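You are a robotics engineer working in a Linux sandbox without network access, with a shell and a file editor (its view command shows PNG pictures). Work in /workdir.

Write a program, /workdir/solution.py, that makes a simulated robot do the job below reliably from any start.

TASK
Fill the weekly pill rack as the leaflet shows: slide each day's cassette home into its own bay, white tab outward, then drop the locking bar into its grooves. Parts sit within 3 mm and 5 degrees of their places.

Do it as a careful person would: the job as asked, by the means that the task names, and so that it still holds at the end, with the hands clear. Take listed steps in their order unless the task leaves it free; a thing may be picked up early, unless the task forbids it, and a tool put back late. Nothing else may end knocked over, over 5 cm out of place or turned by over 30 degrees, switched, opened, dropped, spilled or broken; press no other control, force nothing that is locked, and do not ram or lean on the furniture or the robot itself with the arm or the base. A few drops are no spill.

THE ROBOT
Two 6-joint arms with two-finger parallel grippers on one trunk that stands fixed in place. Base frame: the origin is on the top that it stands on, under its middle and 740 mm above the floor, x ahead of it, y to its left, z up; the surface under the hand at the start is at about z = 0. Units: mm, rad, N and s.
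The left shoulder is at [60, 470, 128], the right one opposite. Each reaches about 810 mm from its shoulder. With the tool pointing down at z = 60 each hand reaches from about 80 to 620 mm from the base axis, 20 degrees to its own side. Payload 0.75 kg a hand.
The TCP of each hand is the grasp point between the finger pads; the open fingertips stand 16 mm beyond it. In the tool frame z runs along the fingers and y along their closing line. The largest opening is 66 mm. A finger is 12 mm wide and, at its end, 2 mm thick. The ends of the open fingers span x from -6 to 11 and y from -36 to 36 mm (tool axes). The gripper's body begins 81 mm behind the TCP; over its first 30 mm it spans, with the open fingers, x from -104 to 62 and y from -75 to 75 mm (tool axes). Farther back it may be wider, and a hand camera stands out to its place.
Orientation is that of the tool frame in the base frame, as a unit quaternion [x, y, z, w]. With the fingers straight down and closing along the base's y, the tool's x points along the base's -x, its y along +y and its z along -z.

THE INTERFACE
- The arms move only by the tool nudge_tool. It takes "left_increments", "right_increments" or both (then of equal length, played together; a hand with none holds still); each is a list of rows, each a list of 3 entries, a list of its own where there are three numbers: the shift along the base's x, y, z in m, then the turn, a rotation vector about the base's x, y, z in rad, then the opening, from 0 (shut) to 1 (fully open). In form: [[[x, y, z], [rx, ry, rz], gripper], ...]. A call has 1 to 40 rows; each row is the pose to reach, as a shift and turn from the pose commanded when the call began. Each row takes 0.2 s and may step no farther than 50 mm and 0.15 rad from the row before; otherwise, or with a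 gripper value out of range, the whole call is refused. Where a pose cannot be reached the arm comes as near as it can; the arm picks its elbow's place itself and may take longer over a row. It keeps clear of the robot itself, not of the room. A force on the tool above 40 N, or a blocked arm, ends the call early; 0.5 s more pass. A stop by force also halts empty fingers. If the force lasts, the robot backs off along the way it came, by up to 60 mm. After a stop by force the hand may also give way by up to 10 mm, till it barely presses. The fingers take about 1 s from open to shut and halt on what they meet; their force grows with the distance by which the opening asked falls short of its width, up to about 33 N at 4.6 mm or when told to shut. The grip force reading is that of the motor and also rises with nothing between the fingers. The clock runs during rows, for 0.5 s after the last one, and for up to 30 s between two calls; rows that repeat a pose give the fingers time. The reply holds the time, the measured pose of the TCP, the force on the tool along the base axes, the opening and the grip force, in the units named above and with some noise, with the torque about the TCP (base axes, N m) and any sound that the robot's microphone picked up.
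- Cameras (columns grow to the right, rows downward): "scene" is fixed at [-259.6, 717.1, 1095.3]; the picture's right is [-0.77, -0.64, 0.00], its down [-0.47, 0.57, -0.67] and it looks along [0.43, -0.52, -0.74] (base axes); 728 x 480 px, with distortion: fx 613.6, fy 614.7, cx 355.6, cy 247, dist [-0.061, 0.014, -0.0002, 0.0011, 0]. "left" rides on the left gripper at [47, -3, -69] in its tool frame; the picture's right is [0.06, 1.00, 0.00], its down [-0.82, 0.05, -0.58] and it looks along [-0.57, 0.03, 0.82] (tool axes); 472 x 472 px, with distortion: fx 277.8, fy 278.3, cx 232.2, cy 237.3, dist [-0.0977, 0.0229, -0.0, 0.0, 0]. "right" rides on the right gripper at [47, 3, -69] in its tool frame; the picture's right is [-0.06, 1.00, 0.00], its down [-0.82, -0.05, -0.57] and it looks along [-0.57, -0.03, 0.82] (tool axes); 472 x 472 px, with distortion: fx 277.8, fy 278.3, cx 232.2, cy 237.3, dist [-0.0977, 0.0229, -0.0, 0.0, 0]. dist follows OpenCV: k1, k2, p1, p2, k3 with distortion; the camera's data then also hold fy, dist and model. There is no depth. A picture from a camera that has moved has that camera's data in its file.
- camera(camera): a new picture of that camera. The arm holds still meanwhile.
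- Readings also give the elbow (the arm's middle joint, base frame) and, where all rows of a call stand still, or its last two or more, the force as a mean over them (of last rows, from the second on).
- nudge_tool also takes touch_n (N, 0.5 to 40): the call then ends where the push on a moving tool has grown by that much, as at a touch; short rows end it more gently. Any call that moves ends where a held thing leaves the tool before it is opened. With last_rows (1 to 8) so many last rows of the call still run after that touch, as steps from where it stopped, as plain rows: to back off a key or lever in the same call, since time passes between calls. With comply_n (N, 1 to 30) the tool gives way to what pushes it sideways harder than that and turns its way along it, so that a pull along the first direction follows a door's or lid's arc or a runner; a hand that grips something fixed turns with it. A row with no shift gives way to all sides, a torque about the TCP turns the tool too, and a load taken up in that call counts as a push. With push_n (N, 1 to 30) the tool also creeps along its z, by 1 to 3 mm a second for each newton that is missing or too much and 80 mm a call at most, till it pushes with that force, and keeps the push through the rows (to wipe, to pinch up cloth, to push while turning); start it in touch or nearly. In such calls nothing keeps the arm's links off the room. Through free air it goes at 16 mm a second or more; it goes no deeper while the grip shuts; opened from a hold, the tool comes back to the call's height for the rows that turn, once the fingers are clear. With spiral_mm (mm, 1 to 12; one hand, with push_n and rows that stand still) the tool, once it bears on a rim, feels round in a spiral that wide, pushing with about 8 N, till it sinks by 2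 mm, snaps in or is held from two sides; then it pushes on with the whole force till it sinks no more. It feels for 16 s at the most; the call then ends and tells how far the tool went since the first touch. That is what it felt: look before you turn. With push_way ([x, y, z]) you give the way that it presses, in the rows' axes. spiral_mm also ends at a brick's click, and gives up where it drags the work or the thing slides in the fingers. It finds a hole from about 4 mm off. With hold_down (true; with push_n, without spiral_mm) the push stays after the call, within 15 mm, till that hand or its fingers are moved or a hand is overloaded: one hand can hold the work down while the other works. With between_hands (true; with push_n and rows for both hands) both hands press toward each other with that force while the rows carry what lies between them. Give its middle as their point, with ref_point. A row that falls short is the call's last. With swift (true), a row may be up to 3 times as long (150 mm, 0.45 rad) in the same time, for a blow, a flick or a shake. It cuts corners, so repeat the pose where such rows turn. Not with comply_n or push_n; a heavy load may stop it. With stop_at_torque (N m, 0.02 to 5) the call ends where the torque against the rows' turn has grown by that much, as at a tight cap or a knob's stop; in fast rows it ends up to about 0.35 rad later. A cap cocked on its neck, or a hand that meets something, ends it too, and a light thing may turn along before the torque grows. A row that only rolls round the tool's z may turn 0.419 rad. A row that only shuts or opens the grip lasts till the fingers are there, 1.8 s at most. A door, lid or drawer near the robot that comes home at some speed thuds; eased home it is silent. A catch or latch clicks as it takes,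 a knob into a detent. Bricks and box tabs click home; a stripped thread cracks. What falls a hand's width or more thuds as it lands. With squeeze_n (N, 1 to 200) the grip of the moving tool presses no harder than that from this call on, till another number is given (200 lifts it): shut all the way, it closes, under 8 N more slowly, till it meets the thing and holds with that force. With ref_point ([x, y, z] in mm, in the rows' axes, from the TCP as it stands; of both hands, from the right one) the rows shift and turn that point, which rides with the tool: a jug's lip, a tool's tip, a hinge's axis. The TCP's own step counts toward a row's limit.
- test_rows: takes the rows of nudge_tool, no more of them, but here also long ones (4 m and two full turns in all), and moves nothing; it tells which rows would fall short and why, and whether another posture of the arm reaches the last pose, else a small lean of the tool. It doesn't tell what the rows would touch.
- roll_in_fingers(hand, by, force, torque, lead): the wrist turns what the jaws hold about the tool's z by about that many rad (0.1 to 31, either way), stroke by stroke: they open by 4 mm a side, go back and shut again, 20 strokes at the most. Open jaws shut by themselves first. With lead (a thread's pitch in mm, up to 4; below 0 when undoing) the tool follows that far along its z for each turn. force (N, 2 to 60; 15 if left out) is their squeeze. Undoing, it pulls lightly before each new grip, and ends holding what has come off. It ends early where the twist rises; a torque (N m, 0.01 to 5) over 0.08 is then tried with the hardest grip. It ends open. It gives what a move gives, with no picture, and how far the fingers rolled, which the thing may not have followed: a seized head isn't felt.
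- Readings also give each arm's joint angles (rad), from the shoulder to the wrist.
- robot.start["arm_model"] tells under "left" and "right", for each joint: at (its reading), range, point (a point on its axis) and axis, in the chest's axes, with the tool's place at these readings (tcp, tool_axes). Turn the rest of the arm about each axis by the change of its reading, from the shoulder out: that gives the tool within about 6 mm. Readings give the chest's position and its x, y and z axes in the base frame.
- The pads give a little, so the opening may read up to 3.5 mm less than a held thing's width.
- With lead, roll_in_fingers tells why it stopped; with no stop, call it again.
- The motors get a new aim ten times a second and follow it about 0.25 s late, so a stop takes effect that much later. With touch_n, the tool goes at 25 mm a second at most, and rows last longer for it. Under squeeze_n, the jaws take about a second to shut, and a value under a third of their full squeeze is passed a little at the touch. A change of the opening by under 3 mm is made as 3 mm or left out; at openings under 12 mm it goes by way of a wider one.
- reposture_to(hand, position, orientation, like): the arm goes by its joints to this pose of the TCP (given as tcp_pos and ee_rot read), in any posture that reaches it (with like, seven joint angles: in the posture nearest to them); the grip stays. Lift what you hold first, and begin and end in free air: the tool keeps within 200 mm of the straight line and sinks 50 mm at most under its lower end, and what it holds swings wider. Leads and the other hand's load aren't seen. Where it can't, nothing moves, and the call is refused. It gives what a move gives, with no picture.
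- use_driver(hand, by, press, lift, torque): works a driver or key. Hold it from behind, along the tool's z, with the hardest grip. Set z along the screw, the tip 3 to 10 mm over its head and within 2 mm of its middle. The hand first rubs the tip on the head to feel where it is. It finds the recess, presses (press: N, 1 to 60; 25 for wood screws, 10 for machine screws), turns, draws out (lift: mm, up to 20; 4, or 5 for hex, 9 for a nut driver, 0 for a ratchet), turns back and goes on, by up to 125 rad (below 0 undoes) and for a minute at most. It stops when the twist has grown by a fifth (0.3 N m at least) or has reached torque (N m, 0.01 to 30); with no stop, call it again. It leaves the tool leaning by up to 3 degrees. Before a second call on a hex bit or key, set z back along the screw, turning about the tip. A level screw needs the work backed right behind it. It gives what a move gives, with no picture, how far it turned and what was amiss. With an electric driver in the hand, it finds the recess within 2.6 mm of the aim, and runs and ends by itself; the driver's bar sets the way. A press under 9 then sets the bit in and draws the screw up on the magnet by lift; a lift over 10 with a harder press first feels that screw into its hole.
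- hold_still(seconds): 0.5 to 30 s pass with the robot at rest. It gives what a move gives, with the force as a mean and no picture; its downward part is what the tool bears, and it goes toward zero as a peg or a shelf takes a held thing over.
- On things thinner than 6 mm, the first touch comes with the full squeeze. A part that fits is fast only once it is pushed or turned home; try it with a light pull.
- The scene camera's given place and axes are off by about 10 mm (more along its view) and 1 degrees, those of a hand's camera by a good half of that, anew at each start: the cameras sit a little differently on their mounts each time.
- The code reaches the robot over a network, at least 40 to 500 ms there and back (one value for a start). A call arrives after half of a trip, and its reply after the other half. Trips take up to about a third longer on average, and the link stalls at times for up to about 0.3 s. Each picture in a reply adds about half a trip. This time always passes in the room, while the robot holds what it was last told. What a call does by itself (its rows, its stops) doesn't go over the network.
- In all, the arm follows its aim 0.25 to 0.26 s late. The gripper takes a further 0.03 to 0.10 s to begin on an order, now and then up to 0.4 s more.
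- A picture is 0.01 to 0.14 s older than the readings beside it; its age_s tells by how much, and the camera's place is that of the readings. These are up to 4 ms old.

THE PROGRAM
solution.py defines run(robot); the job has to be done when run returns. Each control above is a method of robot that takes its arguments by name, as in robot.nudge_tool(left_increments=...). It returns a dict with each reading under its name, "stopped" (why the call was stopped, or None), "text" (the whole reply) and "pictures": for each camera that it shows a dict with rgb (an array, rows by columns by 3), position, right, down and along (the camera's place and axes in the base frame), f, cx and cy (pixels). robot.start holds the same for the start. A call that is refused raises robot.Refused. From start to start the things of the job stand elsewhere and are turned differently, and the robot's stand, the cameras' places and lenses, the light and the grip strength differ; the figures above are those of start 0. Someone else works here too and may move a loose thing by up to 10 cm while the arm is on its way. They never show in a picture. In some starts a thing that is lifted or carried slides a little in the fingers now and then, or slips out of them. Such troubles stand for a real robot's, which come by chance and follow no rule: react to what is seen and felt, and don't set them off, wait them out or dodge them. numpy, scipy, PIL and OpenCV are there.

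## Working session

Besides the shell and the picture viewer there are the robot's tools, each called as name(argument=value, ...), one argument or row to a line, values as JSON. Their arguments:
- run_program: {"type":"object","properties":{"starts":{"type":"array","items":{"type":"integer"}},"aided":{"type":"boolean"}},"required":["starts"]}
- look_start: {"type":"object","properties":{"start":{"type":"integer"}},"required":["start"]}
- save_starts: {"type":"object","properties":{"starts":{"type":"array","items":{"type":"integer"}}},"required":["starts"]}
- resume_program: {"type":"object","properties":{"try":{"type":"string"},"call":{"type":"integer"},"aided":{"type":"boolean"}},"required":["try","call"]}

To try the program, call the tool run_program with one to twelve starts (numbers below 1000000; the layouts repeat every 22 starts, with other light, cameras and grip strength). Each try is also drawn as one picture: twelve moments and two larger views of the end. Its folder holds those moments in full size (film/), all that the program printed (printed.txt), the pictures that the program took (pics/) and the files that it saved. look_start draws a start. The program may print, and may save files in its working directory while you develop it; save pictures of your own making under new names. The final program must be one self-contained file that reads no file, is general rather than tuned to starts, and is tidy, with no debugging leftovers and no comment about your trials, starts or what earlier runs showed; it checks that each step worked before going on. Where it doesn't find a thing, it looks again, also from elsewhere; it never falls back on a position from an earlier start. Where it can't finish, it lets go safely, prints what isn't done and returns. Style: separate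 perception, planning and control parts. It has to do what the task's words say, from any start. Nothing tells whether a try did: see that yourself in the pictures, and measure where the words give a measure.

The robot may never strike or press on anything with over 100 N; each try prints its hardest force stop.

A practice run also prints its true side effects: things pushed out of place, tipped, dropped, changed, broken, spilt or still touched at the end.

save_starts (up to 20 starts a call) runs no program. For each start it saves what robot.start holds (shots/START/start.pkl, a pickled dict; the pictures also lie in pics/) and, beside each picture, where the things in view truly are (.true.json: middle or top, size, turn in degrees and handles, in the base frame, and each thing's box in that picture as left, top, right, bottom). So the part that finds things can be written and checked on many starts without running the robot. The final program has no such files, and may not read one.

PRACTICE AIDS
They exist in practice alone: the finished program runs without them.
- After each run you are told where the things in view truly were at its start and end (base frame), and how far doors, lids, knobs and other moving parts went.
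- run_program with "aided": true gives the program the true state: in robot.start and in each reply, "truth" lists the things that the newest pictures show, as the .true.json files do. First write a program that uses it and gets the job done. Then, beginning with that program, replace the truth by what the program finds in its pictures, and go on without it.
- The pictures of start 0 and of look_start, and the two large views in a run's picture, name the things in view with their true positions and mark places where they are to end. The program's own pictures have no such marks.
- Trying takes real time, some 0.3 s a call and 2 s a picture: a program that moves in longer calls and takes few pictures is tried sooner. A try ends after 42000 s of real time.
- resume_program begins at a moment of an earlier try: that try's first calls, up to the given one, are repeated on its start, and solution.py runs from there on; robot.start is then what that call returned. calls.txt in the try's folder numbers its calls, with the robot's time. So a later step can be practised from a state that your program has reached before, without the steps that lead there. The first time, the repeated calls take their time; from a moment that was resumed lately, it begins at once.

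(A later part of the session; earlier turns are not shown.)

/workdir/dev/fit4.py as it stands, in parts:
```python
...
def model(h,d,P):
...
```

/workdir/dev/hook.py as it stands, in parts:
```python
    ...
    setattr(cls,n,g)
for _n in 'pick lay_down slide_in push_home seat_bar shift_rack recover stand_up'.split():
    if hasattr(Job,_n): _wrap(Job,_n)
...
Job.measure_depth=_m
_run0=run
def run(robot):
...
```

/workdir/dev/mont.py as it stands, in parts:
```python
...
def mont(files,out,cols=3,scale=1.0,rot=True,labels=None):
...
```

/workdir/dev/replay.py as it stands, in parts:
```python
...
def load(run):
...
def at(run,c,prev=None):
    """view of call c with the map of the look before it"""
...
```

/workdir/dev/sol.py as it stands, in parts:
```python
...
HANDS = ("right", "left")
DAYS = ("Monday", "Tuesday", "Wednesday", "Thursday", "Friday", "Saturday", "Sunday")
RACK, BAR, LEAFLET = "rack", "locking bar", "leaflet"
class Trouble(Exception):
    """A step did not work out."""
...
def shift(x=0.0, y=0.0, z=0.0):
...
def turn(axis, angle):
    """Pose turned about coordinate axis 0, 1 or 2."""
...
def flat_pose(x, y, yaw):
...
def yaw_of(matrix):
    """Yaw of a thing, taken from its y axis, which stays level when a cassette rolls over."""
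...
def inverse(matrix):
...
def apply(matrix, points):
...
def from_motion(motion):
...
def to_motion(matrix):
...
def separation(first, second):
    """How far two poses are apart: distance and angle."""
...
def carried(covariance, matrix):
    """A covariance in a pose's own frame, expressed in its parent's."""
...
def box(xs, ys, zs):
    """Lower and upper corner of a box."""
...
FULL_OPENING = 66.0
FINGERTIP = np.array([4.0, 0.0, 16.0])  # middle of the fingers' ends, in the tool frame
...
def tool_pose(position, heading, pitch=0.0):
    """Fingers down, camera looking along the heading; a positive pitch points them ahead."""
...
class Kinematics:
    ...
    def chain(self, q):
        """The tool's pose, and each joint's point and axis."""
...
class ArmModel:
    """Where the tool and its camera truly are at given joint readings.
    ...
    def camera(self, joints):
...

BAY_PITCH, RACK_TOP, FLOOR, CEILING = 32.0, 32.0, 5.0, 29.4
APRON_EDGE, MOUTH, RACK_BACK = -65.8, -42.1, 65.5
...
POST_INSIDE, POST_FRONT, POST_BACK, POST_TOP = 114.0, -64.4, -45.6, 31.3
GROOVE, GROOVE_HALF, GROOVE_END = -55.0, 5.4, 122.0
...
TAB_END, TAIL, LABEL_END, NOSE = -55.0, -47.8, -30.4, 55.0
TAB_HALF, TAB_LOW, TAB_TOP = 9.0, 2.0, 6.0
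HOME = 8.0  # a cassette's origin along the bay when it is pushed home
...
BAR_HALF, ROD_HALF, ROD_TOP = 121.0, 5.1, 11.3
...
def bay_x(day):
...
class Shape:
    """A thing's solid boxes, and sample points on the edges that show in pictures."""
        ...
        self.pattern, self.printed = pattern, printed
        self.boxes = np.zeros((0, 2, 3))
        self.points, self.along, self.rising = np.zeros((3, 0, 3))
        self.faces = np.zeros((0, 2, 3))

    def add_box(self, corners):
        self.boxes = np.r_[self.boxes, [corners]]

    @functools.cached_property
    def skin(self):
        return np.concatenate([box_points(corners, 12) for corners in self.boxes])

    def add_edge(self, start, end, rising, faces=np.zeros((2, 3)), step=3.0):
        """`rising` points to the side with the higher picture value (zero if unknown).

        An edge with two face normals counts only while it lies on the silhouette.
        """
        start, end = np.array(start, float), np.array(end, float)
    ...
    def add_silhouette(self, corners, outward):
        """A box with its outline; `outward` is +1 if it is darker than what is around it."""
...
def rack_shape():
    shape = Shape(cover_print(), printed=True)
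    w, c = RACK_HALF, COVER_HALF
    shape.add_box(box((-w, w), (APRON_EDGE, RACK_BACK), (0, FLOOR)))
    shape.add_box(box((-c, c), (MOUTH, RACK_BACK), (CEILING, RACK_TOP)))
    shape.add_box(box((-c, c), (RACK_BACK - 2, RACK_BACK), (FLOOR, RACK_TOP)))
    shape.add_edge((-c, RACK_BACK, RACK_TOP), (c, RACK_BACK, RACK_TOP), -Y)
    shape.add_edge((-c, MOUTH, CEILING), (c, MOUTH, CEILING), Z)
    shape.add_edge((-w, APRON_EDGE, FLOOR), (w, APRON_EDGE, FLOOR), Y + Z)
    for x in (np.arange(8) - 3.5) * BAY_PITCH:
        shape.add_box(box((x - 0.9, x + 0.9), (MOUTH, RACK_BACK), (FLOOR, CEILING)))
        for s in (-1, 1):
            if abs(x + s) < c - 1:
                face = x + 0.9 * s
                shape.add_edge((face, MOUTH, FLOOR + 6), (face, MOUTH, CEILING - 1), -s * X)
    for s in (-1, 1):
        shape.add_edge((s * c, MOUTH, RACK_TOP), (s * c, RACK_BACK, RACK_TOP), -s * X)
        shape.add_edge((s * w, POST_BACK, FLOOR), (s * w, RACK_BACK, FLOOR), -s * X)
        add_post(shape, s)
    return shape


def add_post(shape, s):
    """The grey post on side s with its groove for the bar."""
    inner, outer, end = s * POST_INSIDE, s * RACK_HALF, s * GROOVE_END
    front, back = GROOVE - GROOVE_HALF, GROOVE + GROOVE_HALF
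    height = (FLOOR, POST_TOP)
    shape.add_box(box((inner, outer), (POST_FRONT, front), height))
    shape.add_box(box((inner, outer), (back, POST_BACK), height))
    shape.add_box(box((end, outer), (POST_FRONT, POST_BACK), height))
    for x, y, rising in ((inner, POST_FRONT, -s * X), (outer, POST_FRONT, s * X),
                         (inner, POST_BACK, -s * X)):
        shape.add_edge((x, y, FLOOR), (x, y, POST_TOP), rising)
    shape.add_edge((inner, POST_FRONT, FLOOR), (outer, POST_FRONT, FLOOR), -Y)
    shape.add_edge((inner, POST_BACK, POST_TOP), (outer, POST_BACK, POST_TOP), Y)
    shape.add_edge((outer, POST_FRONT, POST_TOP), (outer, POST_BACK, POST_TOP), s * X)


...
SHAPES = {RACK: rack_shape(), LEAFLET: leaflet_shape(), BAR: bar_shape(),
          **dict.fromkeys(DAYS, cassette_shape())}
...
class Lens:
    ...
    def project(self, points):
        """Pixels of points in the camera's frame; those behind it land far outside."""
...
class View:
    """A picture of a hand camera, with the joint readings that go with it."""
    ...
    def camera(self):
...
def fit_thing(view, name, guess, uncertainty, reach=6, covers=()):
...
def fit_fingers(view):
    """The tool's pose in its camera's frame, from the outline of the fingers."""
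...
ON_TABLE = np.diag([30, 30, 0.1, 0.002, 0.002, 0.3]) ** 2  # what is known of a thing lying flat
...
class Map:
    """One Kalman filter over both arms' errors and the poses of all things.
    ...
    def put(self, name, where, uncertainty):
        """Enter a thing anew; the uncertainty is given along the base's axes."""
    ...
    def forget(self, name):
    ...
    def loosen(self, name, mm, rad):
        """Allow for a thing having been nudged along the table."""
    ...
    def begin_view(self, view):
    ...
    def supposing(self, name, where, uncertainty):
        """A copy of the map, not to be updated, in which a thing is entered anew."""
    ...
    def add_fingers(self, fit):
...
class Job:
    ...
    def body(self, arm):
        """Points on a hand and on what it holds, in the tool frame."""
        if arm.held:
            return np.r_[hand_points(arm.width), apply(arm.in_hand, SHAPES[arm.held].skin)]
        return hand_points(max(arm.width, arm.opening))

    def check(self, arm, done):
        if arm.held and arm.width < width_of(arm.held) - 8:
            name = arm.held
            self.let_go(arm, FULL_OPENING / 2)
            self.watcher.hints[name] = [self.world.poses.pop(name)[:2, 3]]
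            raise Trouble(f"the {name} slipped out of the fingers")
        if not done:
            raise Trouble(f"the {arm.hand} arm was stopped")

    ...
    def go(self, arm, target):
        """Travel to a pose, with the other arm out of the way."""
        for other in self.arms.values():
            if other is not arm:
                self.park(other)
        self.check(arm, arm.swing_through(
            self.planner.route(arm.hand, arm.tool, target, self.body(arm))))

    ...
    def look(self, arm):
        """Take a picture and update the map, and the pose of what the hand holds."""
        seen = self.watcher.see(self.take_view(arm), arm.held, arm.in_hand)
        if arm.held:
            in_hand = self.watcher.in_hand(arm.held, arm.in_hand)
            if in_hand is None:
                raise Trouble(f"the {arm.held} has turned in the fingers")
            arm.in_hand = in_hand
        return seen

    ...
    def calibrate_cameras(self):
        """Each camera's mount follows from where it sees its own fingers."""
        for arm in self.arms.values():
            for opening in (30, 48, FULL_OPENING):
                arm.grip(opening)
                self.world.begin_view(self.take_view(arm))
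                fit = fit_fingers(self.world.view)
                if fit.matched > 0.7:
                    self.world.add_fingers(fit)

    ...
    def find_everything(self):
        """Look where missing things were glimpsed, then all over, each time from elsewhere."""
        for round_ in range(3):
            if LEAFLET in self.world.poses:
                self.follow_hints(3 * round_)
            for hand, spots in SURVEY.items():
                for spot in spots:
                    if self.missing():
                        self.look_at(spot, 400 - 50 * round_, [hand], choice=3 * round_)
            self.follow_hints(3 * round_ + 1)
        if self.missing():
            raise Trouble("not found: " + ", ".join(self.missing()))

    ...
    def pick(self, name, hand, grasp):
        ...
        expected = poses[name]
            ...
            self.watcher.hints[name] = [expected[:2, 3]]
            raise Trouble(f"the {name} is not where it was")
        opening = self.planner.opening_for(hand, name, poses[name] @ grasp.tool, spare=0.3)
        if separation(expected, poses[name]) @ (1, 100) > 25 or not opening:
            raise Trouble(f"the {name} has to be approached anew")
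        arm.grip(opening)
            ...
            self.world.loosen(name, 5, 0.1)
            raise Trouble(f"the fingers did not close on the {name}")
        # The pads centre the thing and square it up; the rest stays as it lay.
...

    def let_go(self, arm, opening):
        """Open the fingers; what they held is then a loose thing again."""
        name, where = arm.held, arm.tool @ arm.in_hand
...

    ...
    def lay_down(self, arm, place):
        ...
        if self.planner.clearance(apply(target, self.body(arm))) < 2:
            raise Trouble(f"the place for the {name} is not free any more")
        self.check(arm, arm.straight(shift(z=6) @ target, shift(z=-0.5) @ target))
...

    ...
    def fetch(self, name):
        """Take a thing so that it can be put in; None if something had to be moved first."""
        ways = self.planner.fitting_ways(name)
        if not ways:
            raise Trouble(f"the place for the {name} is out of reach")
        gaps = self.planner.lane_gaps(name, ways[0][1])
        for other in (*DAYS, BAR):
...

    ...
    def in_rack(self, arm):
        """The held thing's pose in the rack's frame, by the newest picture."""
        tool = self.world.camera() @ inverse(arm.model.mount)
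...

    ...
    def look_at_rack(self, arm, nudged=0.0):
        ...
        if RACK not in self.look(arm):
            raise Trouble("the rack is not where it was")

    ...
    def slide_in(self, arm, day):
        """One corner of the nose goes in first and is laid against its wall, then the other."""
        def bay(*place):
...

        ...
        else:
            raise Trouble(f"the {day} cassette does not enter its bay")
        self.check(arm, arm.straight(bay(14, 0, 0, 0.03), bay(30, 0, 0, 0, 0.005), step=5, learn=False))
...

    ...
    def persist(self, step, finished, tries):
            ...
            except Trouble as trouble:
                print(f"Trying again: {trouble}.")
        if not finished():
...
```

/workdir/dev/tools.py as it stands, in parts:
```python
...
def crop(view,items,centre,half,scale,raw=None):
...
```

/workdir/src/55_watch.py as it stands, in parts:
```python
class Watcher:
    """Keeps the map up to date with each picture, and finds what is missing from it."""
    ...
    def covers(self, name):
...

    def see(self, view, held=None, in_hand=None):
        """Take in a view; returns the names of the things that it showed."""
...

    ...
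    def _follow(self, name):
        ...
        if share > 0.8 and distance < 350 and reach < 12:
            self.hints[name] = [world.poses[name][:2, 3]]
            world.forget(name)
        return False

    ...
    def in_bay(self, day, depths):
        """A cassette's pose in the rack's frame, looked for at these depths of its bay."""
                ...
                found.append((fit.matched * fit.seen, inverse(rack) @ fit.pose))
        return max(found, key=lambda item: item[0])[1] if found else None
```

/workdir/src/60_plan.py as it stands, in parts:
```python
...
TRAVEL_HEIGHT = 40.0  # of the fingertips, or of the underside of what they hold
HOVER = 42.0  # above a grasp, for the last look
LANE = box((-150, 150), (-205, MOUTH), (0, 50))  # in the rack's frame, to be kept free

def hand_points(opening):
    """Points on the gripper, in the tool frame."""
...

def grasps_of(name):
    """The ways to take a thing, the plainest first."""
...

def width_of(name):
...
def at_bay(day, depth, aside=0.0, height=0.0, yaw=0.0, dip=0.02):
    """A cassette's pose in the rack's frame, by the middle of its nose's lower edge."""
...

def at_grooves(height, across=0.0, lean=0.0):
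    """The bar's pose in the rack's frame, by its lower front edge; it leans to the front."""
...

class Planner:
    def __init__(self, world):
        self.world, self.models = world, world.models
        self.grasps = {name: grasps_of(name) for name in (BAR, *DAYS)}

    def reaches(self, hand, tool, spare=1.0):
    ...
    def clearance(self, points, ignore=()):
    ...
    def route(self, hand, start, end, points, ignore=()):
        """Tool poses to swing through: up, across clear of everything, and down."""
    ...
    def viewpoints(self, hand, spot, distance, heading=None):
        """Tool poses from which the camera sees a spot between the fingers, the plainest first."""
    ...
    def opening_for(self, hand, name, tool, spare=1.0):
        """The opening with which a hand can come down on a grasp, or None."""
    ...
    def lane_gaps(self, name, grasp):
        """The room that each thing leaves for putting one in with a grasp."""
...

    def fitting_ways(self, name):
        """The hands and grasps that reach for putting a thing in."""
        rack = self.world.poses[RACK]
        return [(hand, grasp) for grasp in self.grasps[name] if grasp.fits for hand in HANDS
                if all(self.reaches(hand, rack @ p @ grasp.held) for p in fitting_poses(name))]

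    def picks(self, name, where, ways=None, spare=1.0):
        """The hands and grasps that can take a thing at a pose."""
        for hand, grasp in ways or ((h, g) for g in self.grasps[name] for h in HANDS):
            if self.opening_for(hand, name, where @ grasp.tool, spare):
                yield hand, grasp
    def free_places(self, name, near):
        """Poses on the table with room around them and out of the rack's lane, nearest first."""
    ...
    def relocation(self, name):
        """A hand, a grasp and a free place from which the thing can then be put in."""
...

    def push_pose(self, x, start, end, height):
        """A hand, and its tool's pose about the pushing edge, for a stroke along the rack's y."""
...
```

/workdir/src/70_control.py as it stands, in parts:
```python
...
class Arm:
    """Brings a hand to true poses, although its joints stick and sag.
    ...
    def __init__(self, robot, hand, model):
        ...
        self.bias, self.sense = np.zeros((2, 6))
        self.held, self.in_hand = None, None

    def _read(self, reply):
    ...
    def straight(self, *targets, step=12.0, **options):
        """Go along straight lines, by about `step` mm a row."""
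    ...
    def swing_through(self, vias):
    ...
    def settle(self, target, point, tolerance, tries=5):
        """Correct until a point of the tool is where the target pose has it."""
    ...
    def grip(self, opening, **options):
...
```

View /workdir/v/a.png

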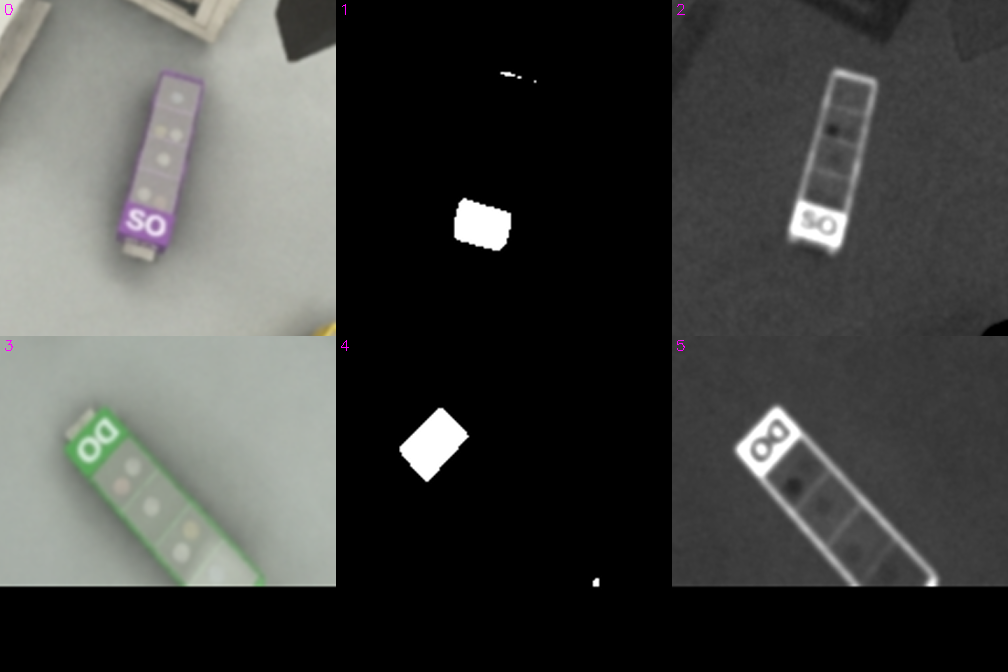

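```bash
cd /workdir/dev && cat > t11.py <<'E'
from replay import *
tab=Shape(); tab.add_silhouette(box((-TAB_HALF, TAB_HALF), (TAB_END, TAIL), (TAB_LOW, TAB_TOP)),1)
ims=[]; L,S=load('012')
for c,d in ((60,'Monday'),(125,'Wednesday'),(125,'Tuesday'),(104,None),(96,'Wednesday')):
    v,P,ih=at('012',c,c); cam=v.camera@from_motion(S[c][2])
    w=inverse(v.model.mount)@ih if d is None else inverse(cam)@(P[d] if d in P else P[RACK]@shift(bay_x(d),8,6))
    px=v.lens.project(apply(w,[[0,-51,8]])); print((inverse(w@shift(0,-55,4)))[:3,3])
    ims.append(crop(v,[(tab,w)],px[0],50,4))
mont(ims,'/workdir/v/a.png',5,1)
E
python t11.py; python - <<'E'
import pickle,re
L=pickle.load(open('/workdir/runs/012_start0/log.pkl','rb'))
print({k for _,_,o in L for k in o})
print({l for _,_,o in L for l in o.get('text','').split('\n') if not re.match('(left|right|chest|t:)',l)})
E
```

```text
[  -5.21 -116.7    97.6 ]
[  -8.8  -118.25   97.75]
[  23.2  -118.25   97.75]
[ -4.3  -12.49  92.84]
[ -5.49  -8.59 144.21]
{'taken', 'right_joint angles', 'right_mean force', 'pictures', 'text', 'right_elbow', 'left_elbow', 'arm_model', 'left_wrist_torque', 'left_gripper_force', 'left_joint angles', 'left_ft_force', 'right_gripper_force', 'left_grip_width', 'stopped', 'right_tcp_pos', 'right_ft_force', 'left_tcp_pos', 't', 'right_grip_width', 'right_ee_rot', 'chest position', "left joints allow a turn about the tool's z of", 'right_wrist_torque', 'left_ee_rot', 'truth', "right joints allow a turn about the tool's z of", 'chest axes', 'left_mean force'}
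{'taken'}
```

View /workdir/v/a.png

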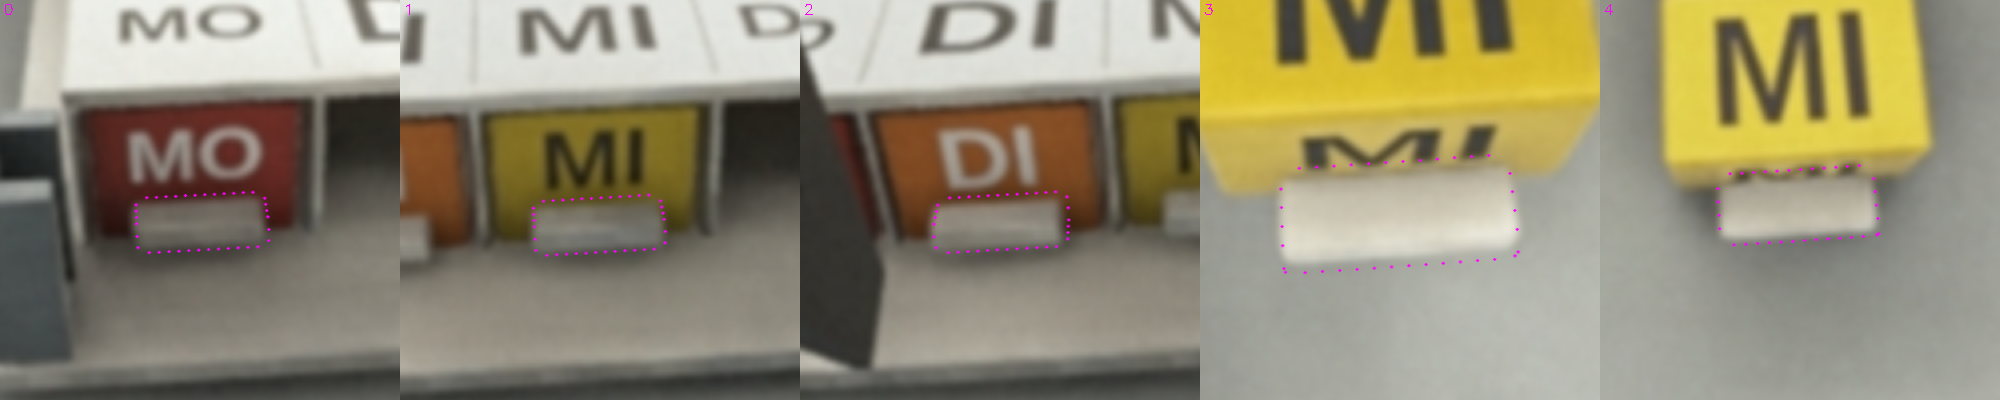

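```bash
cd /workdir && python - <<'E'
p='src/20_models.in'; s=open(p).read()
s=s.replace("BAY_PITCH, RACK_TOP, FLOOR, CEILING = 32.0, 32.0, 5.0, 29.4","BAY_PITCH, RACK_TOP, FLOOR, CEILING = 32.0, 32.0, 6.0, 29.4\nFLOOR_EDGE = 5.0  # the height at which the floor's rounded edge shows")
s=s.replace("shape.add_edge((-w, APRON_EDGE, FLOOR), (w, APRON_EDGE, FLOOR), Y + Z)","shape.add_edge((-w, APRON_EDGE, FLOOR_EDGE), (w, APRON_EDGE, FLOOR_EDGE), Y + Z)")
s=s.replace("shape.add_box(box((-w, w), (APRON_EDGE, RACK_BACK), (0, FLOOR)))","shape.add_box(box((-w, w), (APRON_EDGE, RACK_BACK), (0, FLOOR_EDGE)))")
s=s.replace("shape.add_edge((s * w, POST_BACK, FLOOR), (s * w, RACK_BACK, FLOOR), -s * X)","shape.add_edge((s * w, POST_BACK, FLOOR_EDGE), (s * w, RACK_BACK, FLOOR_EDGE), -s * X)")
s=s.replace("shape.add_edge((inner, POST_FRONT, FLOOR), (outer, POST_FRONT, FLOOR), -Y)","shape.add_edge((inner, POST_FRONT, FLOOR_EDGE), (outer, POST_FRONT, FLOOR_EDGE), -Y)")
s=s.replace("(face, MOUTH, FLOOR + 6)","(face, MOUTH, FLOOR + 5)")
s=s.replace("TAB_HALF, TAB_LOW, TAB_TOP = 9.0, 2.0, 6.0","TAB_HALF, TAB_LOW, TAB_TOP = 9.0, 2.0, 5.5")
open(p,'w').write(s)

p='src/60_plan.py'; s=open(p).read()
old=s[s.index("def at_grooves"):s.index("class Planner")]
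new='''def at_grooves(sunk, across=0.3, lean=0.0, along=0.0):
    """The bar's pose in the rack's frame; it leans about the grooves' upper front edge."""
    return (shift(along, GROOVE - GROOVE_HALF + across, POST_TOP) @ turn(0, lean)
            @ shift(0, ROD_HALF, -sunk))


ENTRY_YAW, BAR_LEAN, SEATED = 0.17, 0.28, POST_TOP - FLOOR


def fitting_poses(name):
    """The poses in the rack's frame through which a held thing is put in."""
    if name == BAR:
        return [at_grooves(-20, 9, BAR_LEAN), at_grooves(3, -2, BAR_LEAN), at_grooves(SEATED)]
    return [at_bay(name, -12, -1, 30, ENTRY_YAW), at_bay(name, -12, -1, 1, ENTRY_YAW),
            at_bay(name, -6, -2, 0, ENTRY_YAW), at_bay(name, 6, 2, 0, ENTRY_YAW), at_bay(name, 30)]


class Stroke:
    """A push with shut fingers along the y of a frame on the rack.

    Places along it are those of the fingers' leading edge.  The hand leans away from what
    it pushes; `backward` has it push with the side that bears the camera.
    """

    def __init__(self, frame, lean, backward):
        heading, edge, taper = (-np.pi / 2, 9, 0.25) if backward else (np.pi / 2, -1, 0.37)
        self.frame = frame
        self.tool = (tool_pose((0, 0, 0), heading, -lean if backward else lean)
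                     @ shift(-edge, 0, -FINGERTIP[2]))
        self.heel = 10 * np.sin(lean)  # how much lower the trailing edge is
        self.recess = np.tan(lean - np.arctan(taper))  # of the leading face, per mm of height
        self.start = self.end = self.height = 0.0

    def under_cover(self):
        """How far the edge is past the cover's rim when the leading face meets that."""
        return min(self.recess * (z - self.height) for z in (CEILING, RACK_TOP))

    def at(self, y, raised=0.0):
        return self.frame @ shift(0, y, self.height + raised) @ self.tool


def cassette_strokes(day, depth):
    """Ways to push a cassette home: by its tail face, or by its tab for the last bit."""
    by_tab = depth > HOME - 5
    ways = (((0.22, False), (0.1, True), (0.2, True)) if by_tab else
            ((0.6, False), (0.5, False), (0.55, True), (0.35, False), (0.25, True), (0.15, False),
             (0.05, True)))
    for way in ways:
        stroke = Stroke(shift(0.97 * bay_x(day)), *way)
        stroke.start = depth + TAB_END - 6
        stroke.height = FLOOR + stroke.heel + (1.3 if by_tab else TAB_TOP + 4)
        stroke.end = 1 + (HOME + TAB_END if by_tab else
                          min(HOME + TAIL, MOUTH + stroke.under_cover()))
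        yield stroke


def rack_strokes(distance):
    """Ways to push the rack along its y by the rim of its cover."""
    frame, rim = (np.eye(4), MOUTH) if distance > 0 else (turn(2, np.pi), -RACK_BACK)
    for way in ((0.3, False), (0.2, True), (0.1, False), (0, True)):
        stroke = Stroke(frame, *way)
        stroke.height = RACK_TOP - 10
        touch = rim + stroke.under_cover()
        stroke.start, stroke.end = touch - 10, touch + abs(distance)
        yield stroke


def bay_viewpoints(x):
    """Tool poses in the rack's frame that show the mouths of the bays about an x."""
    for y, pitch, aside in itertools.product((-90, -70), (0.25, 0.05, -0.15), (0, 0.4, -0.4)):
        yield tool_pose((x, y, 52), np.pi / 2 + aside, pitch) @ shift(*-FINGERTIP)


'''
s=s.replace(old,new)
s=s[:s.index("    def push_pose")]+'''    def resting_place(self, hand, name, in_hand, points, near):
        """Where a hand can lay down what it holds: where it came from, if that is free."""
        for place in itertools.chain([near], self.free_places(name, near)):
            tools = [shift(z=z) @ place @ inverse(in_hand) for z in (0, HOVER)]
            if self.passes(hand, tools, points, 0.3):
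                return place
        raise Trouble(f"no place for the {name}")

    def passes(self, hand, tools, points, spare=0.7, ignore=()):
        return all(self.reaches(hand, tool, spare) and
                   self.clearance(apply(tool, points), ignore) > 3 for tool in tools)

    def stroke(self, hands, strokes):
        """The first of some strokes that one of the hands can make."""
        rack = self.world.poses[RACK]
        for stroke, hand in itertools.product(strokes, hands):
            above = [rack @ stroke.at(y, STROKE_HOVER) for y in (stroke.start, stroke.end - 20)]
            low = [rack @ stroke.at(y) for y in (stroke.start, stroke.end)]
            if (self.passes(hand, above, hand_points(FULL_OPENING), ignore=[RACK])
                    and self.passes(hand, low, hand_points(0), ignore=[RACK])):
                return hand, stroke
        raise Trouble("no way to push")

    def rack_viewpoints(self, hands, x):
        rack, points = self.world.poses[RACK], hand_points(FULL_OPENING)
        return [(hand, rack @ tool) for tool in bay_viewpoints(x) for hand in hands
                if self.passes(hand, [rack @ tool], points)]

    def has_room(self, name):
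        """Whether a thing can be put in, once the loose parts are out of the way."""
        for _, grasp in self.fitting_ways(name):
            gaps = self.lane_gaps(name, grasp)
            if min(gaps["robot"], gaps[LEAFLET]) > 5:
                return True
        return False

    def rack_shift(self, names):
        """The shortest push along the rack's y that leaves room to put these things in."""
        for distance in range(0, 71, 5):
            trial = Planner(self.world.supposing(RACK, self.world.poses[RACK] @ shift(0, distance),
                                                 ON_TABLE))
            if all(trial.has_room(name) for name in names):
                return distance
        raise Trouble("the bays are out of reach")


'''
s=s.replace("HOVER = 42.0  # above a grasp, for the last look\n","HOVER, STROKE_HOVER = 42.0, 32.0  # above a grasp and a push, for the last look\n")
s=s.replace("def grasps_of(name):","@functools.cache\ndef grasps_of(name):")
s=s.replace("        self.grasps = {name: grasps_of(name) for name in (BAR, *DAYS)}\n","")
s=s.replace("self.grasps[name]","grasps_of(name)")
open(p,'w').write(s)

p='src/70_control.py'; s=open(p).read()
s=s.replace("        self.held, self.in_hand = None, None\n","        self.held = self.in_hand = self.taken_from = None\n")
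open(p,'w').write(s)

p='src/55_watch.py'; s=open(p).read()
s+='''    def in_grooves(self):
        """The bar's pose in the rack's frame, looked for all the way up its grooves."""
        rack = inverse(self.world.camera()) @ self.world.poses[RACK]
        guided = np.diag([1, 1.5, 3, 0.05, 0.04, 0.01]) ** 2
        places = [rack @ shift(0, GROOVE, z) for z in np.linspace(FLOOR, POST_TOP, 5)]
        fit = max((fit_thing(self.world.view, BAR, where, carried(guided, where), 10,
                             self.covers(BAR)) for where in places), key=lambda fit: fit.merit)
        return inverse(rack) @ fit.pose if fit.matched > 0.5 else None


'''
s=s.replace("if found else None\n\n\n    def in_grooves","if found else None\n\n    def in_grooves")
open(p,'w').write(s)
E
cat > src/80_task.py <<'E'
# ======================================================================================
# Task
# ======================================================================================

SQUEEZE = {**dict.fromkeys(DAYS, 22), BAR: 30}
SURVEY = {"right": [(470, -120), (270, -130), (400, -380), (150, -230), (330, -540), (130, -60)],
          "left": [(330, 0), (470, 190), (250, 210), (480, 360), (130, 130), (280, 400)]}
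ROD_ENDS = np.array([[-BAR_HALF, 0, 0], [BAR_HALF, 0, 0]])
MOST_STEPS, MOST_TROUBLES = 120, 30


class Job:
    def __init__(self, robot):
        self.robot = robot
        models = {hand: ArmModel(robot.start, hand) for hand in HANDS}
        self.arms = {hand: Arm(robot, hand, models[hand]) for hand in HANDS}
        self.lenses = {hand: Lens(robot.start["pictures"][hand]) for hand in HANDS}
        self.world = Map(models)
        self.watcher, self.planner = Watcher(self.world), Planner(self.world)
        self.doubted = set()  # things to look for anew once the hands are empty
        self.depths = {}  # how far along its bay each cassette is that has been slid in
        self.bays_checked = self.bar_seated = False
        self.rack_pushed = 0.0  # how far the hands have moved the rack along its y

    # ---- moving and looking ----

    def body(self, arm):
        """Points on a hand and on what it holds, in the tool frame."""
        if arm.held:
            return np.r_[hand_points(arm.width), apply(arm.in_hand, SHAPES[arm.held].skin)]
        return hand_points(max(arm.width, arm.opening))

    def check(self, arm, done=True):
        if arm.held and arm.width < width_of(arm.held) - 8:
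            name = arm.held
            self.let_go(arm, FULL_OPENING / 2)
            self.doubted.add(name)
            raise Trouble(f"the {name} slipped out of the fingers")
        if not done:
            raise Trouble(f"the {arm.hand} arm was stopped")

    def move(self, arm, *targets, **options):
        self.check(arm, arm.straight(*targets, **options))

    def travel(self, arm, target):
        self.check(arm, arm.swing_through(
            self.planner.route(arm.hand, arm.tool, target, self.body(arm))))

    def park(self, arm):
        rest = tool_pose(arm.model.built.shoulder + (230, 0, 60), 0)
        if separation(arm.tool, rest)[0] > 40:
            self.travel(arm, rest)

    def go(self, arm, target):
        """Travel to a pose, with the other arm out of the way."""
        for other in self.arms.values():
            if other is not arm:
                self.park(other)
        self.travel(arm, target)

    def hands_near(self, spot):
        return sorted(HANDS, key=lambda hand: np.linalg.norm(self.arms[hand].tool[:3, 3] - spot))

    def take_view(self, arm):
        picture = self.robot.camera(camera=arm.hand)["pictures"][arm.hand]
        return View(arm.hand, self.lenses[arm.hand], arm.model, picture, arm.width)

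    def look(self, arm):
        """Take a picture and update the map; returns the things seen, a held one included."""
        if not arm.held and arm.opening < FULL_OPENING:
            arm.grip(FULL_OPENING)
        seen = self.watcher.see(self.take_view(arm), arm.held, arm.in_hand)
        in_hand = self.watcher.in_hand(arm.held, arm.in_hand) if arm.held else None
        if in_hand is not None:
            arm.in_hand = in_hand
            seen.add(arm.held)
        return seen

    def look_at(self, spot, distance, hands=HANDS, choice=0):
        """Look at a spot on the table with the nearer hand that can."""
        spot = np.r_[spot, 10]
        for hand in sorted(hands, key=lambda hand: np.linalg.norm(
                self.arms[hand].model.built.shoulder - spot)):
            tools = list(itertools.islice(self.planner.viewpoints(hand, spot, distance), choice + 1))
            if tools:
                self.go(self.arms[hand], tools[-1])
                self.look(self.arms[hand])
                return

    def calibrate_cameras(self):
        """Each camera's mount follows from where it sees its own fingers."""
        for arm in self.arms.values():
            for opening in (30, 48, FULL_OPENING):
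                arm.grip(opening)
                self.world.begin_view(self.take_view(arm))
                fit = fit_fingers(self.world.view)
                if fit.matched > 0.7:
                    self.world.add_fingers(fit)

    def missing(self):
        return [name for name in self.watcher.loose if name not in self.world.poses]

    def follow_hints(self, choice):
        for name in self.missing():
            for spot in self.watcher.hints.pop(name, [])[::-1][:3]:
                for distance in (260, 380):
                    if name not in self.world.poses:
                        self.look_at(spot, distance, choice=choice)

    def find_everything(self):
        """Look where missing things were glimpsed, then all over, each time from elsewhere."""
        for round_ in range(3):
            if LEAFLET in self.world.poses:
                self.follow_hints(3 * round_)
            for hand, spots in SURVEY.items():
                for spot in spots:
                    if self.missing():
                        self.look_at(spot, 400 - 50 * round_, [hand], choice=3 * round_)
            self.follow_hints(3 * round_ + 1)
        if self.missing():
            raise Trouble("not found: " + ", ".join(self.missing()))

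    # ---- taking and laying down ----

    def pick(self, name, hand, grasp):
        arm, poses = self.arms[hand], self.world.poses
        expected = poses[name]
        self.go(arm, shift(z=HOVER) @ expected @ grasp.tool)
        self.world.loosen(name, 2, 0.02)
        if name not in self.look(arm):
            self.doubted.add(name)
            raise Trouble(f"the {name} is not where it was")
        target = poses[name] @ grasp.tool
        opening = self.planner.opening_for(hand, name, target, spare=0.3)
        if separation(expected, poses[name]) @ (1, 100) > 25 or not opening:
            raise Trouble(f"the {name} has to be approached anew")
        arm.grip(opening)
        self.move(arm, shift(z=HOVER - 12) @ target, shift(z=2) @ target)
        arm.settle(target, FINGERTIP, 1.5, tries=3)
        arm.grip(0, squeeze_n=SQUEEZE[name])
        if abs(arm.width - width_of(name) + 1) > 4:
            arm.grip(opening)
            self.doubted.add(name)
            raise Trouble(f"the fingers did not close on the {name}")
        # The pads centre the thing and square it up; the rest stays as it lay.
        offset = to_motion(inverse(target) @ arm.tool) * (1, 0, 1, 0, 1, 0)
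        arm.held, arm.in_hand = name, inverse(grasp.held @ from_motion(offset))
        arm.taken_from = poses.pop(name)
        self.watcher.loose.remove(name)
        self.move(arm, shift(z=HOVER - 6) @ arm.tool)

    def let_go(self, arm, opening):
        """Open the fingers; what they held is then a loose thing again."""
        name, where = arm.held, arm.tool @ arm.in_hand
        arm.held = None
        arm.grip(opening)
        self.watcher.loose.append(name)
        self.world.put(name, flat_pose(*where[:2, 3], yaw_of(where)), ON_TABLE / 100)

    def lay_down(self, arm, place):
        name = arm.held
        self.go(arm, shift(z=TRAVEL_HEIGHT - 4) @ place @ inverse(arm.in_hand))
        self.look(arm)
        target = place @ inverse(arm.in_hand)
        if self.planner.clearance(apply(target, self.body(arm))) < 2:
            raise Trouble(f"the place for the {name} is not free any more")
        self.move(arm, shift(z=6) @ target, shift(z=-0.5) @ target)
        self.let_go(arm, width_of(name) + 12)
        self.move(arm, shift(z=HOVER) @ arm.tool)
        if name not in self.look(arm):
            self.doubted.add(name)

    def relocate(self, name):
        hand, grasp, place = self.planner.relocation(name)
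        self.pick(name, hand, grasp)
        self.lay_down(self.arms[hand], place)

    def fetch(self, name):
        """Take a thing so that it can be put in; None if something had to be moved first."""
        if not self.planner.has_room(name):
            return self.shift_rack(self.planner.rack_shift(self.not_in()) + 3)
        ways = self.planner.fitting_ways(name)
        ways = [way for way in ways if self.planner.has_room(name, [way])]
        gaps = self.planner.lane_gaps(name, ways[0][1])
        for other in (*DAYS, BAR):
            if gaps.get(other, 60) < 8:
                return self.relocate(other)
        for hand, grasp in self.planner.picks(name, self.world.poses[name], ways):
            self.pick(name, hand, grasp)
            return self.arms[hand]
        return self.relocate(name)

    # ---- working at the rack ----

    def in_rack(self, arm):
        """The held thing's pose in the rack's frame, by the newest picture."""
        tool = self.world.camera() @ inverse(arm.model.mount)
        return inverse(self.world.poses[RACK]) @ tool @ arm.in_hand

    def holding_at(self, arm, where):
        """The tool pose that brings the held thing to a pose in the rack's frame."""
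        return self.world.poses[RACK] @ where @ inverse(arm.in_hand)

    def look_at_rack(self, arm, touched=False):
        before = self.world.poses[RACK]
        self.world.loosen(RACK, *((3.0, 0.02) if touched else (0.3, 0.002)))
        seen = self.look(arm)
        if RACK not in seen:
            self.world.poses.setdefault(RACK, before)
            self.doubted.add(RACK)
            raise Trouble("the rack is not where it was")
        if touched:
            self.rack_pushed += (inverse(before) @ self.world.poses[RACK])[1, 3]
        elif separation(before, self.world.poses[RACK]) @ (1, 100) > 15:
            raise Trouble("the rack has been moved")
        if arm.held and arm.held not in seen:
            raise Trouble(f"the {arm.held} has turned in the fingers")

    def inspect(self, x, measure, touched=False):
        """Measure something at the rack's front, from one viewpoint after another."""
        hands = self.hands_near(self.world.poses[RACK][:3, 3])
        for hand, tool in self.planner.rack_viewpoints(hands, x)[::4][:3]:
            self.go(self.arms[hand], tool)
            self.look_at_rack(self.arms[hand], touched)
            if measure():
                return True
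        return False

    def line_up(self, arm, where, points, tolerance):
        """Bring points of the held thing to where a pose in the rack's frame has them."""
        for _ in range(4):
            arm.settle(self.holding_at(arm, where), apply(arm.in_hand, points), 0.8 * tolerance)
            self.check(arm)
            self.look_at_rack(arm)
            miss = np.linalg.norm(apply(self.in_rack(arm), points) - apply(where, points), axis=-1)
            if miss.max() < tolerance:
                return

    def leave_in_rack(self, arm):
        name = arm.held
        self.let_go(arm, width_of(name) + 10)
        self.watcher.loose.remove(name)
        self.world.forget(name)
        self.move(arm, shift(z=HOVER) @ arm.tool)

    def write_off(self, name):
        """A thing that does not show in the rack has to be looked for on the table."""
        self.depths.pop(name, None)
        self.watcher.loose.append(name)
        self.watcher.hints[name] = [apply(self.world.poses[RACK], -100 * Y)[:2]]
        raise Trouble(f"the {name} does not show in its place")

    def push(self, strokes):
        hand, stroke = self.planner.stroke(self.hands_near(self.world.poses[RACK][:3, 3]), strokes)
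        arm = self.arms[hand]

        def at(y, raised=0.0):
            return self.world.poses[RACK] @ stroke.at(y, raised)

        self.go(arm, at(stroke.start, STROKE_HOVER))
        self.look_at_rack(arm)
        arm.grip(0, squeeze_n=8)
        self.move(arm, at(stroke.start, 3))
        arm.settle(at(stroke.start), FINGERTIP, 1.2, tries=3)
        self.move(arm, at(stroke.end - 4), step=10)
        self.move(arm, at(stroke.end), step=2, learn=False)
        self.move(arm, at(stroke.end - 6, 4), at(stroke.end - 20, STROKE_HOVER))

    def shift_rack(self, distance):
        self.push(rack_strokes(distance))
        self.world.poses[RACK] = self.world.poses[RACK] @ shift(0, distance)
        self.rack_pushed += distance
        self.world.loosen(RACK, 3, 0.05)
        self.inspect(0, lambda: True, touched=True)

    # ---- the cassettes ----

    def enter_bay(self, arm, day):
        """One corner of the nose goes in first and is laid against its wall, then the other."""
        self.line_up(arm, at_bay(day, -7, -2, 1.5, ENTRY_YAW), NOSE * Y, 1.5)
        way = ((0.5, -2, -0.7, ENTRY_YAW), (1.5, 2.5, -0.7, ENTRY_YAW), (8, 2, -0.7, 0.8 * ENTRY_YAW))
        self.move(arm, *(self.holding_at(arm, at_bay(day, *place)) for place in way),
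                  step=3, learn=False)
        self.look_at_rack(arm, touched=True)
        return apply(self.in_rack(arm), NOSE * Y)[1] > MOUTH + 2.5

    def slide_in(self, arm, day):
        def bay(*place):
            return self.holding_at(arm, at_bay(day, *place))

        self.go(arm, bay(-12, -1, 34, ENTRY_YAW))
        self.look_at_rack(arm)
        self.move(arm, bay(-12, -1, 5, ENTRY_YAW))
        try:
            for _ in range(4):
                if self.enter_bay(arm, day):
                    break
                self.move(arm, bay(-8, 0, 2, ENTRY_YAW))
            else:
                raise Trouble(f"the {day} cassette does not enter its bay")
            self.move(arm, bay(14, 0, 0, 0.03), bay(32, 0, 0, 0, 0.005), step=5, learn=False)
        except Trouble:
            if arm.held:
                arm.straight(bay(-14, 0, 2, ENTRY_YAW / 2), learn=False)
            raise
        self.depths[day] = (inverse(self.world.poses[RACK]) @ arm.tool @ arm.in_hand)[1, 3]
        self.leave_in_rack(arm)
        self.look_at_rack(arm, touched=True)
        if not self.measure_depth(day):
            self.inspect_bay(day)

    def measure_depth(self, day):
        where = self.watcher.in_bay(day, [self.depths[day], self.depths[day] - 5])
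        if where is None:
            where = self.watcher.in_bay(day, np.arange(MOUTH - NOSE, HOME + 3, 5))
        if where is not None:
            self.depths[day] = where[1, 3]
        return where is not None

    def inspect_bay(self, day, touched=False):
        if not self.inspect(bay_x(day), lambda: self.measure_depth(day), touched):
            self.write_off(day)

    def push_home(self, day):
        self.push(cassette_strokes(day, self.depths[day]))
        self.depths[day], self.bays_checked = HOME - 2, False
        self.inspect_bay(day, touched=True)

    def check_bays(self):
        for day in DAYS[::2] + DAYS[1::2]:
            self.inspect_bay(day)
        self.bays_checked = True

    def is_home(self, day):
        return self.depths.get(day, -np.inf) > HOME - 1.3

    # ---- the locking bar ----

    def enter_grooves(self, arm):
        """The leaning bar's lower edge dips in, is drawn to the grooves' front, and rights itself."""
        self.line_up(arm, at_grooves(-2.5, 4, BAR_LEAN), ROD_ENDS, 1.0)
        way = ((2.5, 3, BAR_LEAN, 0), (3, 2, BAR_LEAN, 1.5), (3, 1, BAR_LEAN, -1.5),
               (4, -1.5, BAR_LEAN, 0.5), (5, -1.5, BAR_LEAN / 2), (8, -1.5, 0))
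        self.move(arm, *(self.holding_at(arm, at_grooves(*place)) for place in way),
                  step=4, learn=False)
        self.look_at_rack(arm, touched=True)
        return apply(self.in_rack(arm), ROD_ENDS)[:, 2].max() < POST_TOP - 2.5

    def seat_bar(self, arm):
        def grooves(*place):
            return self.holding_at(arm, at_grooves(*place))

        self.go(arm, grooves(-20, 9, BAR_LEAN))
        self.look_at_rack(arm)
        for _ in range(5):
            self.move(arm, grooves(-6, 5, BAR_LEAN))
            if self.enter_grooves(arm):
                break
            self.move(arm, shift(z=12) @ arm.tool)
        else:
            raise Trouble("the locking bar does not enter its grooves")
        self.move(arm, grooves(SEATED - 1), step=5, learn=False)
        self.leave_in_rack(arm)
        self.look_at_rack(arm, touched=True)
        self.bar_seated = self.measure_bar() or self.inspect(0, self.measure_bar)
        if not self.bar_seated:
            self.write_off(BAR)

    def measure_bar(self):
        where = self.watcher.in_grooves()
        return where is not None and np.abs(
            apply(where, ROD_ENDS) - apply(at_grooves(SEATED), ROD_ENDS)).max() < 2.5

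    # ---- the whole job ----

    def not_in(self):
        return [day for day in DAYS if day not in self.depths] + [BAR] * (not self.bar_seated)

    def undone(self):
        return [day for day in DAYS if not self.is_home(day)] + [BAR] * (not self.bar_seated)

    def recover(self):
        """Empty the hands, and find whatever is missing or in doubt."""
        for arm in self.arms.values():
            if arm.held:
                self.lay_down(arm, self.planner.resting_place(
                    arm.hand, arm.held, arm.in_hand, self.body(arm), arm.taken_from))
        while self.doubted:
            self.watcher.lose(self.doubted.pop())
        self.find_everything()

    def step(self):
        """Take the next step that the leaflet's order calls for."""
        name = self.undone()[0]
        if name in self.depths:
            self.push_home(name)
        elif name == BAR and not self.bays_checked:
            self.check_bays()
        elif arm := self.fetch(name):
            if name == BAR:
                self.seat_bar(arm)
            else:
                self.slide_in(arm, name)

    def work(self):
        self.calibrate_cameras()
        troubles = 0
        for _ in range(MOST_STEPS):
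            if not self.undone() or troubles > MOST_TROUBLES:
                break
            try:
                self.recover()
                self.step()
            except (Trouble, self.robot.Refused) as trouble:
                troubles += 1
                print(f"Trying again: {trouble}.")
        if abs(self.rack_pushed) > 25 and not self.undone():
            self.shift_rack(-self.rack_pushed)

    def withdraw(self, arm):
        """Leave a hand empty and clear of everything."""
        if arm.held:
            lowest = apply(arm.tool @ arm.in_hand, SHAPES[arm.held].skin)[:, 2].min()
            arm.straight(shift(z=-lowest) @ arm.tool, touch_n=8)
            self.let_go(arm, width_of(arm.held) + 12)
        self.park(arm)


def run(robot):
    job = Job(robot)
    for part in (job.work, *(functools.partial(job.withdraw, arm) for arm in job.arms.values())):
        try:
            part()
        except (Trouble, robot.Refused) as trouble:
            print(f"Gave up: {trouble}.")
    undone = job.undone()
    print("Not done: " + ", ".join(undone) + "." if undone else "The rack is filled and locked.")
E
python - <<'E'
p='/workdir/src/60_plan.py'; s=open(p).read()
s=s.replace('''    def has_room(self, name):
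        """Whether a thing can be put in, once the loose parts are out of the way."""
        for _, grasp in self.fitting_ways(name):
            gaps = self.lane_gaps(name, grasp)
            if min(gaps["robot"], gaps[LEAFLET]) > 5:
                return True
        return False

''','')
s=s.replace("if all(trial.has_room(name) for name in names):","if all(trial.fitting_ways(name) for name in names):")
old=s[s.index("    def fitting_ways"):s.index("    def picks")]
new='''    def fitting_ways(self, name):
        """The hands and grasps that can put a thing in, once loose parts are out of the way."""
        rack, ways = self.world.poses[RACK], []
        for grasp in (grasp for grasp in grasps_of(name) if grasp.fits):
            gaps = self.lane_gaps(name, grasp)
            ways += [(hand, grasp) for hand in HANDS if min(gaps["robot"], gaps[LEAFLET]) > 5
                     and all(self.reaches(hand, rack @ p @ grasp.held) for p in fitting_poses(name))]
        return ways

'''
s=s.replace(old,new)
open(p,'w').write(s)
p='/workdir/src/80_task.py'; s=open(p).read()
s=s.replace('''        if not self.planner.has_room(name):
            return self.shift_rack(self.planner.rack_shift(self.not_in()) + 3)
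        ways = self.planner.fitting_ways(name)
        ways = [way for way in ways if self.planner.has_room(name, [way])]
''','''        ways = self.planner.fitting_ways(name)
        if not ways:
            return self.shift_rack(self.planner.rack_shift(self.not_in()) + 3)
''')
open(p,'w').write(s)
p='/workdir/src/55_watch.py'; s=open(p).read()
s=s.replace('''            self.hints[name] = [world.poses[name][:2, 3]]
            world.forget(name)
''','''            self.lose(name)
''')
s=s.replace('''    def see(self''','''    def lose(self, name):
        """Take a thing off the map, and look for it first where it was."""
        if name in self.world.poses:
            self.hints[name] = [self.world.poses.pop(name)[:2, 3]]

    def see(self''')
open(p,'w').write(s)
p='/workdir/dev/hook.py'; s=open(p).read()
s=s.replace("'pick lay_down slide_in push_home seat_bar shift_rack recover stand_up'","'pick lay_down slide_in push_home seat_bar shift_rack check_bays stand_up'")
s=s.replace("_run0=run",'''_ig=Watcher.in_grooves
def _g(self):
    w=_ig(self); dbg('  grooves',None if w is None else (to_motion(w)*[1,1,1,1e3,1e3,1e3]).round(1)); return w
Watcher.in_grooves=_g
_pr=print
def print(*a):
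    dbg('PRINT',*a)
    if not str(a[0]).startswith('Trying'): _pr(*a)
def dbg(*a): _pr(*a,file=_dbg,flush=True)
_run0=run''')
open(p,'w').write(s)
E
cd /workdir && python dev/build.py 99 dev/rec.py dev/hook.py && python -c "import solution"; rm -f dbg.txt
```

```text
(no output)
```

run_program(
  starts=[0],
  aided=true,
)

```text
start 0: the program ran to its end; ended at 1523 s after 899 calls; force stops 0; side effects: none; picture: runs/013_start0/film.png
truly, at the start (base frame, mm): weekly pill rack middle [395.0, 11.0, 16.0], turned -79.0 degrees; monday pill cassette middle [152.0, -77.0, 11.0], turned -69.0 degrees; tuesday pill cassette middle [524.0, 323.0, 11.0], turned -130.0 degrees; wednesday pill cassette middle [337.0, -342.0, 11.0], turned -101.0 degrees; thursday pill cassette middle [197.0, 175.0, 11.0], turned 79.0 degrees; friday pill cassette middle [86.0, -248.0, 11.0], turned 175.0 degrees; saturday pill cassette middle [148.0, 14.0, 11.0], turned -88.0 degrees; sunday pill cassette middle [423.0, -221.0, 11.0], turned -74.0 degrees; locking bar middle [420.0, 305.0, 22.0], turned -90.0 degrees; leaflet middle [614.0, 0.0, 133.0], turned -90.0 degrees
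truly, at the end (base frame, mm): weekly pill rack middle [409.0, 15.0, 16.0], turned -82.0 degrees; monday pill cassette middle [403.0, 111.0, 17.0], turned -82.0 degrees; tuesday pill cassette middle [408.0, 80.0, 17.0], turned -82.0 degrees; wednesday pill cassette middle [412.0, 48.0, 17.0], turned -82.0 degrees; thursday pill cassette middle [417.0, 16.0, 17.0], turned -82.0 degrees; friday pill cassette middle [421.0, -16.0, 17.0], turned -82.0 degrees; saturday pill cassette middle [426.0, -48.0, 17.0], turned -82.0 degrees; sunday pill cassette middle [431.0, -79.0, 17.0], turned -82.0 degrees; locking bar middle [355.0, 6.0, 28.0], turned -82.0 degrees
Not done: locking bar.
```

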